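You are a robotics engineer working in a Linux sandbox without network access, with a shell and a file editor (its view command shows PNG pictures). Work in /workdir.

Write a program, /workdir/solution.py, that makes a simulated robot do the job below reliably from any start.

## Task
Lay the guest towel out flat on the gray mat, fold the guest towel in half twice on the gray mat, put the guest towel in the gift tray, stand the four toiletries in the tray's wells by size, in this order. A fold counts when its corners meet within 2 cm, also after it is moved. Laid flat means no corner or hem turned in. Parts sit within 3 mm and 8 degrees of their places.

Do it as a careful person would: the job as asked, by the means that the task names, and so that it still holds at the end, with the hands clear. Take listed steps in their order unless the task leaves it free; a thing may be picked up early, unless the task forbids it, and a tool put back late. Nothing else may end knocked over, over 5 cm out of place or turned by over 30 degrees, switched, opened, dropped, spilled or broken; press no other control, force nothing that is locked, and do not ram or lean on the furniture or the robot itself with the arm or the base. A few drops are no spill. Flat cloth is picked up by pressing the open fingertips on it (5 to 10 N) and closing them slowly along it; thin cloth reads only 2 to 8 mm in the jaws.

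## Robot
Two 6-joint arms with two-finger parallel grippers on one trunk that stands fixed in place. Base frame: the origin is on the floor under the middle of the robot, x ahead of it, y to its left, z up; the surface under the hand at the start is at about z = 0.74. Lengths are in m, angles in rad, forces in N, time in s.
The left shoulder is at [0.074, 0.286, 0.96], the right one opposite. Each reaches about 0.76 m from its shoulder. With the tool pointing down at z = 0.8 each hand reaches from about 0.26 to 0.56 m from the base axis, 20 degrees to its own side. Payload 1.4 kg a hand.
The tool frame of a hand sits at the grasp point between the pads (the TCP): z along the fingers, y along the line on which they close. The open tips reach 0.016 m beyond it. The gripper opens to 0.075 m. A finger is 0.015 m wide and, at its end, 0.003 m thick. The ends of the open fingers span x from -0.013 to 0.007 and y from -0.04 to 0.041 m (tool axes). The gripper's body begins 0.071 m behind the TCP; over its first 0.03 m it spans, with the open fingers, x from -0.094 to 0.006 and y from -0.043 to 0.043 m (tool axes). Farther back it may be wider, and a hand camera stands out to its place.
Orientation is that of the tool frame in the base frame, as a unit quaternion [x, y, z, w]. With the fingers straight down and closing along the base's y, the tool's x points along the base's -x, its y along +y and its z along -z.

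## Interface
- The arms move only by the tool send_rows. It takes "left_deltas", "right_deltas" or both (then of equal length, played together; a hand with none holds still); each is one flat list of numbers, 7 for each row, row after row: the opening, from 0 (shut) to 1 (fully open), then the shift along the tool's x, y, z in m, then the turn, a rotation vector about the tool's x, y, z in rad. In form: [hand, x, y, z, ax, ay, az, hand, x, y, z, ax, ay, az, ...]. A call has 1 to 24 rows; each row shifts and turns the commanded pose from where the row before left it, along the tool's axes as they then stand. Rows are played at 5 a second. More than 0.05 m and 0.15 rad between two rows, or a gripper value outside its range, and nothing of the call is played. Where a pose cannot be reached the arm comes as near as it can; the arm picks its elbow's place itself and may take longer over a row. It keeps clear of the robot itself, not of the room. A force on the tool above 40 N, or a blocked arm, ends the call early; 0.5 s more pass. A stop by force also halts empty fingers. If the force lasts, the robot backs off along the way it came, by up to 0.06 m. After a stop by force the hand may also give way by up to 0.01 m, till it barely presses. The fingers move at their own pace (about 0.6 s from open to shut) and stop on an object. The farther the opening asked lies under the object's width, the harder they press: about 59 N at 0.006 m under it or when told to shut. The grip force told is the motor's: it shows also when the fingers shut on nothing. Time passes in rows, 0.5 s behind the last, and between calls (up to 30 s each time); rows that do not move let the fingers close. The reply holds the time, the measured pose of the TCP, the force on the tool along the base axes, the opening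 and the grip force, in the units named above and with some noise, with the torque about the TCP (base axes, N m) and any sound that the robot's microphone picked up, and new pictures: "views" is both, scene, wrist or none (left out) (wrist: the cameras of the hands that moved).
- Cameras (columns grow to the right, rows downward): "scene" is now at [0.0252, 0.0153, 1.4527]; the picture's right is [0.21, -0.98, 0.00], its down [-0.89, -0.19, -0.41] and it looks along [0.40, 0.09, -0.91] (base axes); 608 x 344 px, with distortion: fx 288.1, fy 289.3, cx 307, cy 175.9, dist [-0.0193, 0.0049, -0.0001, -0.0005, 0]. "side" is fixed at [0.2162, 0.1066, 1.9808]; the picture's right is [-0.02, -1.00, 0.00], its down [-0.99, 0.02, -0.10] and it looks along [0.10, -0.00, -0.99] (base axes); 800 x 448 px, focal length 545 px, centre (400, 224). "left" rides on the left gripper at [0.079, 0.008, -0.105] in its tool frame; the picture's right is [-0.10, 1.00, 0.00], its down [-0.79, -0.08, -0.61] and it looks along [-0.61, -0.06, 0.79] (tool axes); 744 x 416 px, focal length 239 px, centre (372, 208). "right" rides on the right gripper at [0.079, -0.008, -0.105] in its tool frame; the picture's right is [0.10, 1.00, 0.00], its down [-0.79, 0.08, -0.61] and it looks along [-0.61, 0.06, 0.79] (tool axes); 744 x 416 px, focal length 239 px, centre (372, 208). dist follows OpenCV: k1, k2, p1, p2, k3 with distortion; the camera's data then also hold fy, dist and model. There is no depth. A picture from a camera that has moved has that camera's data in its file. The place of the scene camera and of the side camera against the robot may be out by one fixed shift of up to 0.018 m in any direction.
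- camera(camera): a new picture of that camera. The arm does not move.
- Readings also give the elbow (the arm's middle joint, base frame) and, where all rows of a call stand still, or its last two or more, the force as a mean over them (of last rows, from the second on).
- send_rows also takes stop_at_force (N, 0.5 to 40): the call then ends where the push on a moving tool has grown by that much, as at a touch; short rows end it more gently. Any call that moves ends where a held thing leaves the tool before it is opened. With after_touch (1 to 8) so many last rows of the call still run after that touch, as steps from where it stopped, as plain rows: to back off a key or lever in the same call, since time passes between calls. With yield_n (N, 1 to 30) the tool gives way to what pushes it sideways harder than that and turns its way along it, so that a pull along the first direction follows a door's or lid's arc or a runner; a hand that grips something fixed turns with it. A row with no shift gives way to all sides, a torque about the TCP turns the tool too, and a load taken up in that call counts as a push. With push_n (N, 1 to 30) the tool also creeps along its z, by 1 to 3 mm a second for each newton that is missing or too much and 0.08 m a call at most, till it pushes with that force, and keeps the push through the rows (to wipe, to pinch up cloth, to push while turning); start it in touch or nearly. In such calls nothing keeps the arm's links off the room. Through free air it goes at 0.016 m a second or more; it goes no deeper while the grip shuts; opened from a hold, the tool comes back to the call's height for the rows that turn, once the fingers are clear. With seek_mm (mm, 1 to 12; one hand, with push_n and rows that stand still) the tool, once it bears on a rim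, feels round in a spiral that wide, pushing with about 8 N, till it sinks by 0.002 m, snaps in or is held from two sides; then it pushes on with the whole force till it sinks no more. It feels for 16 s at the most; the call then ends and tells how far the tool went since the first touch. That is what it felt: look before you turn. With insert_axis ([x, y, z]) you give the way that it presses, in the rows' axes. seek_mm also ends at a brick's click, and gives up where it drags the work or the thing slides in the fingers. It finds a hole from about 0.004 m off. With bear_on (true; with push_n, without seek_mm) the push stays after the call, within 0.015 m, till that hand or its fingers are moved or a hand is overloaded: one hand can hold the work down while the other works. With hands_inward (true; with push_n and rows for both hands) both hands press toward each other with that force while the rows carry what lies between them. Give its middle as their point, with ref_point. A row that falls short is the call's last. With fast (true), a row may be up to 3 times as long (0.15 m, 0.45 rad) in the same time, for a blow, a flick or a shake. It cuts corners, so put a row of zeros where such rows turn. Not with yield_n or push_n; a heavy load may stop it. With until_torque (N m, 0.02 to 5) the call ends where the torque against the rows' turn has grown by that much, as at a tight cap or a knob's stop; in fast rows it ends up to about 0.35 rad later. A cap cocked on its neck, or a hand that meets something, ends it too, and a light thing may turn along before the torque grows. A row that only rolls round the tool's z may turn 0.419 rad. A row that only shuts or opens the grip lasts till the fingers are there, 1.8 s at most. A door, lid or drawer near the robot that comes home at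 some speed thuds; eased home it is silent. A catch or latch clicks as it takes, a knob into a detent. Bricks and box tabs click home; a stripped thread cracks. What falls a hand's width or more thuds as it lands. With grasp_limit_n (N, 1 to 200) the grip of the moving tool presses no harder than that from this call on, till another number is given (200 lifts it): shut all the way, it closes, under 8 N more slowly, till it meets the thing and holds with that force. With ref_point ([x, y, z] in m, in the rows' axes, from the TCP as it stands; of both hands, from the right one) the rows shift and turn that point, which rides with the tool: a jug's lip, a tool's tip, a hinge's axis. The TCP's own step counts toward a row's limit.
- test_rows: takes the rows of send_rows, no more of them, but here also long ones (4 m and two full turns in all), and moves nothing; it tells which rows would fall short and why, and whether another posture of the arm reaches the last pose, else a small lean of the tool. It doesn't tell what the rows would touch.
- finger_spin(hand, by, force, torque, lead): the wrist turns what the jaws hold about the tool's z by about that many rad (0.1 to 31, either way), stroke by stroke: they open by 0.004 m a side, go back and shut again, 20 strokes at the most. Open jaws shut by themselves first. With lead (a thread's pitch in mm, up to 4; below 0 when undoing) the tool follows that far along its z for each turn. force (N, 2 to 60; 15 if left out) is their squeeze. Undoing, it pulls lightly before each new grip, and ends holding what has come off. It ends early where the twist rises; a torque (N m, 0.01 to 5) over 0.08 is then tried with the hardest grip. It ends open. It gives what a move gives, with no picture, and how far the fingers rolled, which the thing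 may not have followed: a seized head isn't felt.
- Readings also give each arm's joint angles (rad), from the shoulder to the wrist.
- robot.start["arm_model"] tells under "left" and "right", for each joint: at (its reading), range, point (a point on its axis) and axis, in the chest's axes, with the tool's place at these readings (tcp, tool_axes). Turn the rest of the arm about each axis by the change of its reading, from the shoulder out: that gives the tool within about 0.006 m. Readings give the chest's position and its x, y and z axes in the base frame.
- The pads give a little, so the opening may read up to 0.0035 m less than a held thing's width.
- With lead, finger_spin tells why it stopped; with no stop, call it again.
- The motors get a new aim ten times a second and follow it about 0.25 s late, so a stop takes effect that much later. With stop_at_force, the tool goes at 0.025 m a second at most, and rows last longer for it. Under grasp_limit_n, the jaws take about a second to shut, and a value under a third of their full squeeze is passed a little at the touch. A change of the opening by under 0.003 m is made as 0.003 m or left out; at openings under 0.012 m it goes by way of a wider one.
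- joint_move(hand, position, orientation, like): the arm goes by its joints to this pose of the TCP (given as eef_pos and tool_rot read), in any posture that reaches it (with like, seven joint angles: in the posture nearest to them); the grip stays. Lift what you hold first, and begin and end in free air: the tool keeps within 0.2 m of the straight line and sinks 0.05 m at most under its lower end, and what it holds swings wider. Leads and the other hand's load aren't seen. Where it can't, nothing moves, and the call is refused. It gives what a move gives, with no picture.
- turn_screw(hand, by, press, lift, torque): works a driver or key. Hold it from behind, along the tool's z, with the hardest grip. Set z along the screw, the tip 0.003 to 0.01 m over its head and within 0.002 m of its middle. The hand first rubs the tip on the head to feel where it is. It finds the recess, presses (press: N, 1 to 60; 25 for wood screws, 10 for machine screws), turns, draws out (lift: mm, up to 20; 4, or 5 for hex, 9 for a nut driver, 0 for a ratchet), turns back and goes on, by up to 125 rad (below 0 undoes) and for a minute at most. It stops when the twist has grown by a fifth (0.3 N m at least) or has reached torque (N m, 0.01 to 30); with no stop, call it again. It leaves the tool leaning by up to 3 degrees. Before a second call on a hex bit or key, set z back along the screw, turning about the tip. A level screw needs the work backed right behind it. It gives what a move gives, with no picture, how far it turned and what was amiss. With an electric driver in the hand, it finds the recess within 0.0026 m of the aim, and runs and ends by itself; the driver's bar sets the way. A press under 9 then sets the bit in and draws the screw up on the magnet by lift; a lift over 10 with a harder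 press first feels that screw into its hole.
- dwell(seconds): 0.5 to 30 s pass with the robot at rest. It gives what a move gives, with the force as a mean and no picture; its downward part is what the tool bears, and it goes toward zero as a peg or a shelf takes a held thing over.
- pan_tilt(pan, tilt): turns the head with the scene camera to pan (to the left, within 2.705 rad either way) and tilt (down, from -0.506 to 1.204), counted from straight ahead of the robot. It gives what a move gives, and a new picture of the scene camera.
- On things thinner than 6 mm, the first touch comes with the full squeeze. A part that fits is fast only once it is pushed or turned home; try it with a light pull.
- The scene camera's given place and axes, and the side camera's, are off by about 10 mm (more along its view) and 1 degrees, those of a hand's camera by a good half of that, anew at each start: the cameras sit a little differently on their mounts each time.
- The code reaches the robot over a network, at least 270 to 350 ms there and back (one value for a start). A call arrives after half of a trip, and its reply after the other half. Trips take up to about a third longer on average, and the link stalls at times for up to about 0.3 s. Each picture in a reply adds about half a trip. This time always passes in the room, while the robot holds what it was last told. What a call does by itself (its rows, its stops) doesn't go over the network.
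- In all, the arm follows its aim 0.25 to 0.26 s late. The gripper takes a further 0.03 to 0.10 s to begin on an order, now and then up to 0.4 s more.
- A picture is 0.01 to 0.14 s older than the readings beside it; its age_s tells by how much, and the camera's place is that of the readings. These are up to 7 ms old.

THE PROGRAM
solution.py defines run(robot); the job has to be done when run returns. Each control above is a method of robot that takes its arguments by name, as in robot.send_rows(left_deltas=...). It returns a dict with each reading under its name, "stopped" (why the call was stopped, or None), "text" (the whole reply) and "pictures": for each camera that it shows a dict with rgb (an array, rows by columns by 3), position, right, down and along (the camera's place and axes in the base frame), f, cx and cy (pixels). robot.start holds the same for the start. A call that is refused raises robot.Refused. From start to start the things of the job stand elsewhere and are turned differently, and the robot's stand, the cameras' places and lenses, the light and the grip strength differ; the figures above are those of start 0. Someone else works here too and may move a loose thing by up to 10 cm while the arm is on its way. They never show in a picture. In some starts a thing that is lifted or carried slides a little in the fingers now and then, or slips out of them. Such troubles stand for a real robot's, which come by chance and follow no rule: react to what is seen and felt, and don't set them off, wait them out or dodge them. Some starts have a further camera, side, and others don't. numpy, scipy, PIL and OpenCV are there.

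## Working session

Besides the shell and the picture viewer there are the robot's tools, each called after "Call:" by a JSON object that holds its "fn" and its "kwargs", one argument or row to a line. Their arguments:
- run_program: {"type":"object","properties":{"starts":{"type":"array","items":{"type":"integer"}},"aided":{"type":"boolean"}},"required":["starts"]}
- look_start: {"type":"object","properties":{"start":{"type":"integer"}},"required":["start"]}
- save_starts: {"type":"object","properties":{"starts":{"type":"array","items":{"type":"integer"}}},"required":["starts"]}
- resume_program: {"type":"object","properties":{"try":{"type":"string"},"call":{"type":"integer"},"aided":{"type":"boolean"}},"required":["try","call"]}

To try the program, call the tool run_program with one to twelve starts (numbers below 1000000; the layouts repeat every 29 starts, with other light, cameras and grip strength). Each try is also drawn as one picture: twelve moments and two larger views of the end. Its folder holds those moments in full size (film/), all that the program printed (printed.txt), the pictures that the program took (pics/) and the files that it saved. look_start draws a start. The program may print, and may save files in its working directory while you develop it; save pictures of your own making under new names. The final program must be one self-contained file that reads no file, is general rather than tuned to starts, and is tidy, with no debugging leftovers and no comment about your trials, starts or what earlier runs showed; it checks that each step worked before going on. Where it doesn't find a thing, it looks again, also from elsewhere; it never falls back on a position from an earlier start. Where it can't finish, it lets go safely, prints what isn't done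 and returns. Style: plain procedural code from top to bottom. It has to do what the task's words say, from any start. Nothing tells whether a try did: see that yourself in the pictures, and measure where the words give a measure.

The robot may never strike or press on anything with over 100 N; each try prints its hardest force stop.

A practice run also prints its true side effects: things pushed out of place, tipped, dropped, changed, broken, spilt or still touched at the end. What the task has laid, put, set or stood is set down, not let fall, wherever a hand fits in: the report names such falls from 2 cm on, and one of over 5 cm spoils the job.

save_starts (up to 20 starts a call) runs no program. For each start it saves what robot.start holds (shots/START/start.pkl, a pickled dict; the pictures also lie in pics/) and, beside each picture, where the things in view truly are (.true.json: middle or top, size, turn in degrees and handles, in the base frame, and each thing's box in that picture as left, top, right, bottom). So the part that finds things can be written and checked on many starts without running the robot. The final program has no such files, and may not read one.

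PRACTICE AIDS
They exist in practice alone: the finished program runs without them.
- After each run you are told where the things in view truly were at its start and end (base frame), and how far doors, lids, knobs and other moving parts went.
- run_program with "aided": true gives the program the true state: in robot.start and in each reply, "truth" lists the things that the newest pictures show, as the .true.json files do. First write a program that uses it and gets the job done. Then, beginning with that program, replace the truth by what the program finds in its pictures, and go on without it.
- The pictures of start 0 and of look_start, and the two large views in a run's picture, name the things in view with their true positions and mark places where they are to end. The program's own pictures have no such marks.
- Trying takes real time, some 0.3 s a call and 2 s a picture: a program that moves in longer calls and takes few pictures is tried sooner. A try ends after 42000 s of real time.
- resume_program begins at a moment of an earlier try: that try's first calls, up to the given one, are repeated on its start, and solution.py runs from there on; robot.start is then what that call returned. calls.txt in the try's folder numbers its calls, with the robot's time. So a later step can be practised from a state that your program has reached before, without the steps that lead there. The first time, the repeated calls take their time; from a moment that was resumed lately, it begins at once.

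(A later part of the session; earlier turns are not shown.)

```bash
cd /workdir; cat src/dev.py
```

```text
# ---- DEV
import os, pickle, time as _time
np.set_printoptions(precision=4,suppress=True,linewidth=200)
def startno(): return int(os.getcwd().split('start')[-1].split('_')[0])
def log(*a):
    with open('log.txt','a') as f: print(f"[{state['reply']['time_s']:.0f}]" if state else '',*a,file=f)
class Spy:
    def __init__(s,robot):
        os.makedirs('pics',exist_ok=True); s.r=robot; s.start=robot.start; s.Refused=robot.Refused; s.seen=set(os.listdir('pics')); s.n=0; s.t0=_time.time(); s.truth=robot.start.get('truth'); s.known={}; s.note(s.truth)
        s.rec('start',{},robot.start,sorted(f for f in s.seen if f.endswith('png')))
    def note(s,t):
        for th in (t if isinstance(t,list) else t['things']) if t else []:
            if 'centre' in th: s.known[th['name']]=th
    def rec(s,name,kw,r,files):
        d={k:v for k,v in r.items() if k!='pictures'}
        d['pictures']={c:{k:v for k,v in p.items() if k!='rgb'} for c,p in (r.get('pictures') or {}).items()}
        with open('trace.pkl','ab') as f: pickle.dump(dict(n=s.n,call=name,kw=kw,reply=d,files=files,real=_time.time()-s.t0,aim=dict(state.get('aim',{})),mount=dict(state.get('mount',{})),st={k:state.get(k) for k in ('error','head','cast','mat','mount','tray','solids','things')}),f)
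    def __getattr__(s,name):
        fn=getattr(s.r,name)
        def call(**kw):
            r=fn(**kw); s.n+=1
            now=set(os.listdir('pics')); files=sorted(f for f in now-s.seen if f.endswith('png')); s.seen=now
            s.rec(name,kw,r,files)
            if r.get('truth'): s.truth=r['truth']; s.note(s.truth)
            hs=[h for h in HANDS if h+'_deltas' in kw]
            with open('log.txt','a') as f:
                print(f"  #{s.n} t={r.get('time_s')} real={_time.time()-s.t0:.0f} {name}",{k:(len(v)//7 if 'deltas' in k else v) for k,v in kw.items()},
                  *[f"{h[0]} {r[h+'_eef_pos']} F{r[h+'_ft_force']} w{r[h+'_grip_width']} g{r[h+'_finger_force']}" for h in hs if h+'_eef_pos' in r],(r.get('stopped') or '')[:90],['NOTE '+l[:170] for l in r['text'].split('\n') if 'out of reach' in l or 'leant' in l or 'sound' in l or 'thud' in l] or '',files,file=f)
            return r
        return call
def true_thing(name): return state['robot'].known.get(name)
def tw(tag=''):
    T=true_thing('guest towel')
    if T is None: log(tag,'no towel'); return state.get('T')
    c=np.array(T['own_corners']); state['T']=c
    log(tag,'TOWEL',c.tolist(),'open',T['lies_open'],'top',T['top_z'],'edges',np.round(np.linalg.norm(c-np.roll(c,-1,0),axis=1),3),'diag',np.round(np.linalg.norm(c[:2]-c[2:],axis=1),3))
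    return c
def truth_solids():
    t,b=true_thing('gift tray'),true_thing('black prep board')
    if t: state['tray']=np.array([*t['centre'][:2],np.radians(t['yaw'])]); state['solids'].update(tray_solids(state['tray']))
    state['solids']['board']=(np.array([*b['centre'][:2],np.radians(b['yaw']+90)]) if b else state['mat']+[-0.01,-0.28,0],BOARD_HALF,0,BOARD_TOP)
    for k in ['hand cream pot','bath salts tube','rose oil vial','balm stick']:
        t=true_thing(k)
        if t: state['solids'][k]=(np.array([*t['centre'][:2],0]),np.zeros(2),max(t['size'][:2])/2,t['foot_top_z'][1])
def next_job():
    import json,fcntl
    with open('/workdir/tmp/queue.json','r+') as f:
        fcntl.flock(f,fcntl.LOCK_EX); q=json.load(f); job=q.pop(0); f.seek(0); f.truncate(); json.dump(q,f)
    return job
def restore(run):
    t=state['reply']['time_s']; tr=[]
    with open(f'/workdir/runs/{run}/trace.pkl','rb') as f:
        while True:
            try: tr.append(pickle.load(f))
            except EOFError: break
    k=min(range(len(tr)-1),key=lambda k:abs((tr[k]['reply'].get('time_s') or -9)-t))
    state.update({a:b for a,b in tr[k+1]['st'].items() if b is not None}); state['aim']=tr[k+1]['aim']
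    state['sent']={h:reading_for(h,*state['aim'][h]) for h in HANDS}
    state['jaw']={h:(0.0 if grip_width(h)<0.015 else min(grip_width(h),JAW)) for h in HANDS}
    for e in tr[:k+1]: state['robot'].note(e['reply'].get('truth'))
    log('restored',run,tr[k]['n'],t,tr[k]['reply']['time_s'])
def play(legs,**k):
    return move({h:[l[h] for l in legs] for h in legs[0]},**k)
NAMES={'pot':'hand cream pot','tube':'bath salts tube','vial':'rose oil vial','balm':'balm stick'}
def off_truth(name,foot,axes):
    t=true_thing(NAMES[name])
    return 'no truth' if t is None else f"off {np.round((foot+axes[:,2]*TOILETRIES[name][4]/2-t['centre'])*1000,1)} tilt {np.degrees(np.arccos(min(axes[2,2],1))):.0f}/{t['tilt']}"
def truth_in_well(name):
    t,y=true_thing(NAMES[name]),true_thing('gift tray')
    if t is None or y is None: return 'no truth'
    return f"TRUE {np.round((t['centre'][:2]-from_frame([WELL_LINE,WELLS[name][0]],np.array([*y['centre'][:2],np.radians(y['yaw'])])))*1000,1)} z {t['foot_top_z'][0]} tilt {t['tilt']}"
def true_pair(a,b):
    if state.get('T') is None: return '??'
    return ''.join('ABCD'[d.argmin()] if d.min()<0.02 else '-' for d in [length(state['T'][:,:2]-p) for p in (a,b)])
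def dev_late(): return state['reply']['time_s']>state.get('late',1e9)
```

```bash
cd /workdir; cat src/b_move.py src/f_hand.py src/g_towel.py src/l_main.py
```

```text
# ---------------------------------------------------------------- moving

def reading(hand, reply=None):
    reply = reply or state["reply"]
    return np.array(reply[hand + "_eef_pos"]), Rotation.from_quat(reply[hand + "_tool_rot"]).as_matrix()


def measured(hand):
    return true_pose(hand, *reading(hand))


def fingertip(hand):
    p, R = measured(hand)
    return p + R[:, 2] * TIP


def grip_width(hand):
    return state["reply"][hand + "_grip_width"]


def begin(robot):
    state.clear()
    state.update(robot=robot, reply=robot.start, head=np.zeros(6), cast={}, solids={}, things={})
    state["error"] = {h: np.zeros(13) for h in HANDS}
    state["mount"] = {h: np.zeros(3) for h in HANDS}
    state["sent"] = {h: reading(h) for h in HANDS}
    state["aim"] = {h: reading(h) for h in HANDS}
    state["jaw"] = {h: min(grip_width(h), JAW) for h in HANDS}


def step(p=None, R=None, jaw=None, rows=1):
    """One leg of a path; what is left out stays as it was."""
    return p, R, jaw, rows


def move(paths, speed=0.045, views=None, **options):
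    """Play paths of equally many legs, one for each hand that moves; speed is in m a row.

    Returns whether they were played to their end."""
    fast = speed > 0.045
    spin = 0.33 if fast else 0.125
    poses = {h: [(*state["aim"][h], state["jaw"][h])] for h in paths}
    for legs in zip(*paths.values()):
        ends, count = {}, 1
        for hand, (p, R, jaw, rows) in zip(paths, legs):
            p0, R0, jaw0 = poses[hand][-1]
            shift = np.zeros(3) if p is None else np.asarray(p, float) - p0
            twist = np.zeros(3) if R is None else turn_vector(R0.T @ R)
            ends[hand] = shift, twist, 0.0 if jaw is None else jaw - jaw0
            count = max(count, rows, int(np.ceil(max(length(shift) / speed, length(twist) / spin) - 1e-6)))
        for hand, (shift, twist, widen) in ends.items():
            p0, R0, jaw0 = poses[hand][-1]
            poses[hand] += [(p0 + shift * t, R0 @ turn(twist * t), jaw0 + widen * t)
                            for t in np.arange(1, count + 1) / count]
    total, first, misses = len(next(iter(poses.values()))) - 1, 0, 0
    while first < total:
        last = min(first + 24, total)
        call, sent = dict(options), {}
        for hand, track in poses.items():
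            rows, sent[hand] = [], [state["sent"][hand]]
            for before, (p, R, jaw) in zip(track[first:last], track[first + 1:last + 1]):
                p0, R0 = sent[hand][-1]
                still = length(p - before[0]) < 1e-9 and np.abs(R - before[1]).max() < 1e-9
                p1, R1 = (p0, R0) if still else reading_for(hand, p, R)
                shift, twist = R0.T @ (p1 - p0), turn_vector(R0.T @ R1) * (not still)
                scale = 1 / max(1, length(shift) / (0.149 if fast else 0.0495), length(twist) / (0.44 if fast else 0.148))
                rows += [np.clip(jaw / JAW, 0, 1), *shift * scale, *twist * scale]
                sent[hand].append((p0 + R0 @ shift * scale, R0 @ turn(twist * scale)))
            call[hand + "_deltas"] = [float(v) for v in rows]
        if fast:
            call["fast"] = True
        if views and last == total:
            call["views"] = views
        reply = state["reply"] = state["robot"].send_rows(**call)
        short = {h: int(row) for h, row in re.findall(r"(left|right) hand out of reach.*?row (\d+)", reply["text"])}
        played = min(short.values(), default=last - first)
        for hand, track in poses.items():
            state["sent"][hand] = sent[hand][played]
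            state["aim"][hand], state["jaw"][hand] = track[first + played][:2], track[first + played][2]
            p, R = reading(hand)
            astray = length(p - sent[hand][played][0]) > (0.05 if state["jaw"][hand] == 0 else 0.03)
            if reply["stopped"] or hand in short or "push_n" in options or astray:
                row = np.argmin([length(q - p) + 0.1 * length(turn_vector(R.T @ Q)) - 1e-6 * k
                                 for k, (q, Q) in enumerate(sent[hand])])
                state["sent"][hand] = p, R if hand in short or reply["stopped"] else sent[hand][row][1]
                state["aim"][hand] = true_pose(hand, *state["sent"][hand])
                if reply["stopped"]:
                    state["jaw"][hand] = track[first + max(row, 1)][2]
        first, misses = first + max(played, 1), misses + bool(short)
        if reply["stopped"] or misses > 8:
            return False
    return all(length(state["aim"][h][0] - track[-1][0]) < 0.015 for h, track in poses.items()) or not short


def correct(goals, views=None, gain=1.0):
    """Aim the soft arms past their goals (position and axes) by what they miss.

    Each joint comes to rest from the same side every time, so that its friction repeats."""
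    paths = {}
    for hand, (p, R) in goals.items():
        (now_p, now_R), (aim_p, aim_R) = measured(hand), state["aim"][hand]
        shift, twist = p - now_p, turn_vector(R @ now_R.T)
        aim_p = aim_p + shift * min(gain, 0.04 / max(length(shift), 1e-9))
        aim_R = turn(twist * min(0.8 * gain, 0.15 / max(length(twist), 1e-9))) @ aim_R
        back = true_pose(hand, aim_p, aim_R, np.array([1, -1, -1, 1, -1, 1, 0, 0, 0, 0]) * 0.012)
        paths[hand] = [step(*back, rows=2), step(), step(aim_p, aim_R, rows=2), step(rows=3)]
    return move(paths, views=views)


def settle(goals, within=0.002, tries=2):
    for _ in range(tries):
        off = {h: (p, R) for h, (p, R) in goals.items()
               if length(p - measured(h)[0]) > within or length(turn_vector(R @ measured(h)[1].T)) > 0.025}
        if not off or not correct(off):
            break


# ---------------------------------------------------------------- room for the hands

PLATE_EDGE, PLATE_TOP, PLATE_HALF = 0.16, 0.875, 0.45
SAFE, ROLL = 0.875, 1.95
EASES = np.stack(np.meshgrid([0, 0.12, -0.12, 0.25, -0.25, 0.45, -0.45, 0.7, -0.7], np.arange(-18, 19) * 0.08,
                             np.arange(-18, 19) * 0.08), -1).reshape(-1, 3)


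def grip_axes(angles):
    """Tool axes from yaw, cant (the fingers lean along their closing line) and tilt (they lean toward the yaw)."""
    return Rotation.from_euler("ZXY", np.asarray(angles, float) * [1, 1, -1] + [0, 0, np.pi]).as_matrix()


def grip_angles(R):
    yaw, cant, rest = Rotation.from_matrix(R).as_euler("ZXY")
    return np.array([yaw, cant, wrap(np.pi - rest)])


def box_points(low, high, count):
    grid = np.stack(np.meshgrid(*[np.linspace(a, b, n) for a, b, n in zip(low, high, count)], indexing="ij"), -1)
    return grid[((grid == low) | (grid == high)).any(-1)]


def hand_points(hand, jaw):
    """Points on the fingers, the gripper's body, the camera and the wrist, in the tool frame."""
    along = np.linspace(0.15, 1, 6)[:, None, None]
    base = box_points([-0.06, 0, -0.06], [0.013, 0.024, -0.06], (4, 2, 1))
    tip = np.column_stack([np.interp(base[:, 0], [-0.06, 0.013], [-0.007, 0.007]), base[:, 1] / 8, np.full(len(base), TIP)])
    finger = (tip + along * (base - tip)).reshape(-1, 3) + [0, jaw / 2, 0]
    camera = box_points([-0.012] * 3, [0.012] * 3, (2, 2, 2)) @ turn([0, 0.66, 0])
    camera = np.vstack([camera, np.outer([0.3, 0.6], [-0.09, 0, 0.02])]) + [0.088, 0.009 * SIDE[hand], -0.116]
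    ring = at(ray(np.arange(8) * np.pi / 4) * 0.04, 0.0) + WRIST * [1, 1, 0]
    return np.vstack([finger, finger * [1, -1, 1], box_points([-0.1, -0.058, -0.105], [0.012, 0.058, -0.062], (5, 5, 2)),
                      camera, ring - UP * 0.13, ring - UP * 0.17, ring - UP * 0.21])


def clearance(points, without=()):
    """How far points are from the table, the robot's plate and all that stands on the table."""
    x, z = points[..., 0], points[..., 2]
    gap = np.minimum(z - MAT_TOP, np.maximum(x - PLATE_EDGE, np.maximum(z - PLATE_TOP, np.abs(points[..., 1]) - PLATE_HALF)))
    for name, (pose, half, rounding, top) in state["solids"].items():
        low = z < top + 0.02
        if name not in without and low.any():
            beside = box_distance(in_frame(points[low], pose), half) - rounding
            gap[low] = np.minimum(gap[low], np.maximum(beside, z[low] - top))
    return gap


def shortfall(hand, tips, axes, jaw=0.0, without=()):
    """By how much fingertip poses miss the arm's reach or the room that the hand needs; zero where they don't."""
    places = tips - axes[..., 2] * TIP
    lack = np.maximum(1 - reach_margin(hand, places, axes) / 0.09, 0)
    tried = np.argsort(lack, kind="stable")[:np.clip((lack == 0).sum(), 12, 300)]
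    points = hand_points(hand, jaw)
    room = clearance(places[tried, None] + points @ axes[tried].transpose(0, 2, 1), without)
    lack += 20
    lack[tried] += np.maximum(np.minimum(0.007, (TIP - points[:, 2]) * 0.1) - room, 0).max(-1) / 0.005 - 20
    return np.where(lack < 1e-9, 0.0, lack)


def cheapest(options, cost, lack_of):
    """The cheapest option that lacks nothing, and its cost; failing that, the nearest one, at a cost above 10."""
    best = None, np.inf
    for part in filter(len, np.split(np.argsort(cost), [1, 40, 300, 1200, 4000])):
        lack = lack_of(options[part])
        price = np.where(lack > 0, 10 + lack + 0.1 * cost[part], cost[part])
        if price.min() < best[1]:
            best = options[part[price.argmin()]], price.min()
        if best[1] < 10:
            break
    return best


def eased(hand, tip, wish, jaw=0.0, without=()):
    """The angles nearest to the wished ones that reach and room allow at a fingertip place, and their cost."""
    yaw = bearing(hand, tip) + np.clip(wrap(wish[0] - bearing(hand, tip)), -ROLL, ROLL)
    options = np.array([yaw, wish[1], wish[2]]) + EASES
    cost = length(EASES * [1.2, 0.45, 1]) + 5 * (np.abs(options[:, 1]) > 1.45)
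    return cheapest(options, cost, lambda angles: shortfall(hand, tip, grip_axes(angles), jaw, without))


def tip_step(tip, R, jaw=None, rows=1):
    return step(np.asarray(tip) - R[:, 2] * TIP, R, jaw, rows)


def air_step(hand, tip, wish, jaw=None, rows=1):
    angles = eased(hand, tip, wish, state["jaw"][hand] if jaw is None else jaw)[0]
    return tip_step(tip, grip_axes(angles), jaw, rows)


def aimed_tip(hand):
    p, R = state["aim"][hand]
    return p + R[:, 2] * TIP


def unwound(hand, tip, angles):
    """The angles with the yaw as the wrist has to turn to it."""
    return np.array([bearing(hand, tip) + wrap(angles[0] - bearing(hand, tip)), angles[1], angles[2]])


def aimed_angles(hand):
    return unwound(hand, aimed_tip(hand), grip_angles(state["aim"][hand][1]))


def sweep(hand, start, end, count):
    """Evenly spaced places from one to another that keep round the arm's own base."""
    run = np.linspace(0, 1, count + 1)
    turned, out = (a + (b - a) * run for a, b in zip(*[(bearing(hand, p), length(p[:2] - arm_base(hand))) for p in (start, end)]))
    return at(arm_base(hand) + ray(turned) * out[:, None], start[2] + (end[2] - start[2]) * run)


def way(hand, tip, wish, jaw=None):
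    """A path over everything on the table to a fingertip place."""
    start, first, last = aimed_tip(hand), aimed_angles(hand), unwound(hand, tip, wish)
    near = length(tip[:2] - start[:2]) < 0.04 and abs(last[0] - first[0]) < 0.3
    places = sweep(hand, *(at(p, max(p[2], 0 if near else SAFE)) for p in (start, tip)), 4)
    path = [air_step(hand, place, first + (last - first) * k / 4, jaw if k == 4 else None) for k, place in enumerate(places)]
    return path + [air_step(hand, tip, wish, jaw)]


def travel(goals, jaw=None, views=None):
    """Take hands to their goals (fingertip place and wished angles) by way of a safe height."""
    rest = [step(rows=3 if views else 1)]
    there = move({h: way(h, np.asarray(tip, float), wish, jaw) + rest for h, (tip, wish) in goals.items()}, 0.09, views)
    for hand in goals:
        (p, R), (sent_p, sent_R) = reading(hand), state["sent"][hand]
        if length(p - sent_p) > 0.014 or length(turn_vector(R @ sent_R.T)) > 0.05:
            state["sent"][hand], state["aim"][hand] = (p, R), measured(hand)
    return there


def park(hands):
    """Take hands out of the way and of the head's view: together, and where that fails, one after the other."""
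    for group in [hands] + [[hand] for hand in hands] * 2:
        away = [h for h in group if length(state["aim"][h][0] - PARK[h][0]) > 0.03]
        if away:
            travel({h: (PARK[h][0] - UP * TIP, grip_angles(PARK[h][1])) for h in away}, JAW)


def peek_pose(hand, eye, target):
    """The fingertip place and angles with which a hand's camera shows a target from a place, and their cost."""
    angles = np.stack(np.meshgrid(bearing(hand, eye) + np.linspace(-1.9, 1.9, 27), np.linspace(-0.9, 0.9, 7),
                                  np.linspace(-0.6, 1.0, 17)), -1).reshape(-1, 3)
    axes = grip_axes(angles)
    sight = (target - eye) @ axes
    tips = eye - axes @ [0.079, 0.008 * SIDE[hand], -0.105 - TIP]
    ahead, aside = np.arctan2(-sight[:, 0], sight[:, 2]), np.abs(sight[:, 1] / length(sight))
    cost = 8 * np.maximum(np.abs(ahead - 0.5) - 0.28, 0) + 2 * aside ** 2 + 8 * ramp(ahead, 0.3, 0.45) * np.maximum(aside - 0.08, 0)
    cost += np.abs(angles - aimed_angles(hand) * [1, 0, 0]) @ [0.1, 0.5, 0.2]
    cost += 20 * (tips[:, 2] - np.abs(axes[:, 2, 1]) * JAW / 2 < target[2] + 0.028)
    best, price = cheapest(np.arange(len(cost)), cost, lambda k: shortfall(hand, tips[k], axes[k], JAW))
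    return (tips[best], angles[best]), price

# ---------------------------------------------------------------- seeing the towel

LONG, SHORT, CLOTH_TOP = 0.376, 0.258, 0.745


def cloth(view):
    glare = (view["rgb"][..., 2] > 245) * (view["yellow"] < -0.04)
    return ramp(np.maximum(-view["yellow"], 2.6 * view["red"] * glare), 0.12, 0.22) * (view["red"] > -0.05) * ~view["hidden"]


def outline(view, centre, size, cell, z=CLOTH_TOP):
    """The rim of the largest patch of cloth around a place, anticlockwise, and which of its points are really seen."""
    grid = plan_grid(cell, centre - size, centre + size)
    pixels = project(view, at(grid, z))
    mask = grown(grown(sample(cloth(view), pixels) > 0.5, 1), -1)
    rims = cv2.findContours(mask.astype(np.uint8), cv2.RETR_EXTERNAL, cv2.CHAIN_APPROX_NONE)[0]
    rim = max(rims, key=cv2.contourArea)[:, 0, ::-1] if rims else []
    if len(rim) * cell < 0.08:
        return None, None
    blind = sample(view["hidden"], pixels, 1.0) > 0
    blind[[0, -1]] = blind[:, [0, -1]] = True
    points, shown = grid[rim[:, 0], rim[:, 1]], ~grown(blind, 3)[rim[:, 0], rim[:, 1]]
    run = np.append(0, np.cumsum(length(np.roll(points, -1, 0) - points)))
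    even = np.searchsorted(run, np.arange(0, run[-1], 0.002)) % len(points)
    points, shown = points[even], shown[even]
    return (points, shown) if area(points) > 0 else (points[::-1], shown[::-1])


def area(rim):
    return 0.5 * (left_of(rim) * np.roll(rim, -1, 0)).sum()


def tips(rim, shown):
    """The rim's pointed places: where, their angle, and which way the rim runs on from them and back."""
    span = min(16, len(rim) // 5)
    ahead, behind = unit(np.roll(rim, -span, 0) - rim), unit(np.roll(rim, span, 0) - rim)
    angle = np.arctan2((left_of(ahead) * behind).sum(1), (ahead * behind).sum(1)) % (2 * np.pi)
    sharpest = (angle == ndimage.minimum_filter1d(angle, span, mode="wrap")) & (angle < 2.3) & shown
    found = []
    for k in np.nonzero(sharpest)[0]:
        around = np.roll(rim, span + 2 - k, 0)[:2 * span + 5]
        on, back = unit(around[-3:].mean(0) - around[span + 5:span + 8].mean(0)), unit(around[:3].mean(0) - around[span - 3:span].mean(0))
        nose = around[span - 3:span + 8]
        found.append(dict(at=nose[np.argmin(nose @ (on + back))], angle=angle[k], index=k, on=on, back=back))
    return found


def towel_outline(z=CLOTH_TOP):
    return outline(look("scene"), state["mat"][:2], 0.6, 0.002, z)


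def drift(view, rim, spot, size, z=CLOTH_TOP):
    """How far a hand camera sees the cloth around a spot shifted from this rim; None where they don't match."""
    near, shown = outline(view, spot, size + 0.03, 0.0015, z)
    near = [] if near is None else near[shown & (length(near - spot) < size)]
    if len(near) < 15:
        return None
    tree, shift = cKDTree(np.vstack([rim, (rim + np.roll(rim, 1, 0)) / 2])), np.zeros(2)
    for cell, blur in ((0.003, 0.005), (0.0005, 0.003)):
        shifts = shift + plan_grid(cell, [-6 * cell] * 2, [6.5 * cell] * 2).reshape(-1, 2)
        match = np.exp(-0.5 * (tree.query(near - shifts[:, None])[0] / blur) ** 2).mean(1)
        shift = shifts[np.argmax(match - (length(shifts) / 0.05) ** 2)]
    return shift if match.max() > 0.35 else None


def bow(rim, a, b):
    """How far the rim strays from the straight line between two of its points."""
    first, last = (np.argmin(length(rim - p)) for p in (a, b))
    between = np.roll(rim, -first, 0)[:(last - first) % len(rim) + 1]
    return np.abs((between - a) @ left_of(unit(b - a))).max()


def corners_of(rim):
    """Where the sides of a four-sided rim meet: near left, near right, far right, far left."""
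    angle = wrap(np.radians(cv2.minAreaRect(rim.astype(np.float32))[2]), np.pi / 2)
    corners = []
    for k in np.argmax(rim @ ray(angle + np.pi * np.array([0.75, 1.25, 1.75, 0.25])).T, 0):
        around = np.roll(rim, -k, 0)
        sides = [cv2.fitLine(part.astype(np.float32), cv2.DIST_L2, 0, 1e-4, 1e-4)[:, 0] for part in (around[7:35], around[-34:-6])]
        normals = np.array([left_of(side[:2]) for side in sides])
        square = abs(np.linalg.det(normals)) > 0.7
        corners.append(np.linalg.solve(normals, [n @ side[2:] for n, side in zip(normals, sides)]) if square else rim[k])
    return np.array(corners, float)


def unevenness(rim, shown, size):
    """How far the rim is from a rectangle of this size (ahead, sideways); 1 is the limit."""
    corners = corners_of(rim)
    after = np.roll(corners, -1, 0)
    sides = length(after - corners) - np.tile(size[::-1] - 0.007, 2)
    diagonals = length(corners[:2] - corners[2:]) - length(size - 0.007)
    cut = cKDTree(rim).query(corners)[0]
    bows = [bow(rim, a, b) for a, b in zip(corners, after)]
    return np.array([np.abs(sides).max() / 0.015, np.abs(diagonals).max() / 0.018, cut.max() / 0.0088, max(bows) / 0.016, 2.0 * (~shown).any()])


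def corner_near(view, guess, ahead, outward, z):
    """Where a hand camera sees the corner that points ahead and outward, near a guess; None if it doesn't."""
    rim, shown = outline(view, guess, 0.09, 0.0015, z)
    if rim is None or not shown.any():
        return None
    a, b = ((rim[shown] - guess) @ np.column_stack([ahead, outward])).T
    tip = np.argmax(a + 0.6 * b)
    hem = a[(np.abs(b - b[tip] + 0.025) < 0.017) & (np.abs(a - a[tip]) < 0.012)]
    side = b[(np.abs(a - a[tip] + 0.017) < 0.01) & (np.abs(b - b[tip]) < 0.01)]
    return guess + ahead * np.median(hem) + outward * np.median(side) if min(len(hem), len(side)) > 3 else None


def packet_pose(rim, expected):
    """The middle and heading of a four-sided rim, the heading nearest to an expected one, and half its length and width."""
    angle = expected + wrap(np.radians(cv2.minAreaRect(rim.astype(np.float32))[2]) - expected, np.pi / 2)
    low, high = np.percentile(in_frame(rim, np.array([0.0, 0.0, angle])), [2, 98], axis=0)
    return np.append(from_frame((low + high) / 2, np.array([0.0, 0.0, angle])), angle), (high - low) / 2


# ---------------------------------------------------------------- the job

def look_around():
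    """Learn how the robot stands, and where mat, tray, board and toiletries are; returns whether all of them showed."""
    if not any(survey() and state["tray"] is not None for _ in range(3)):
        return False
    note_tray(state["tray"])
    for view in other_views():
        board = find_board(view, state["tray"])
        if board is not None:
            state["solids"]["board"] = board, BOARD_HALF, 0.0, BOARD_TOP
            break
    take_stock(set())
    return True
```

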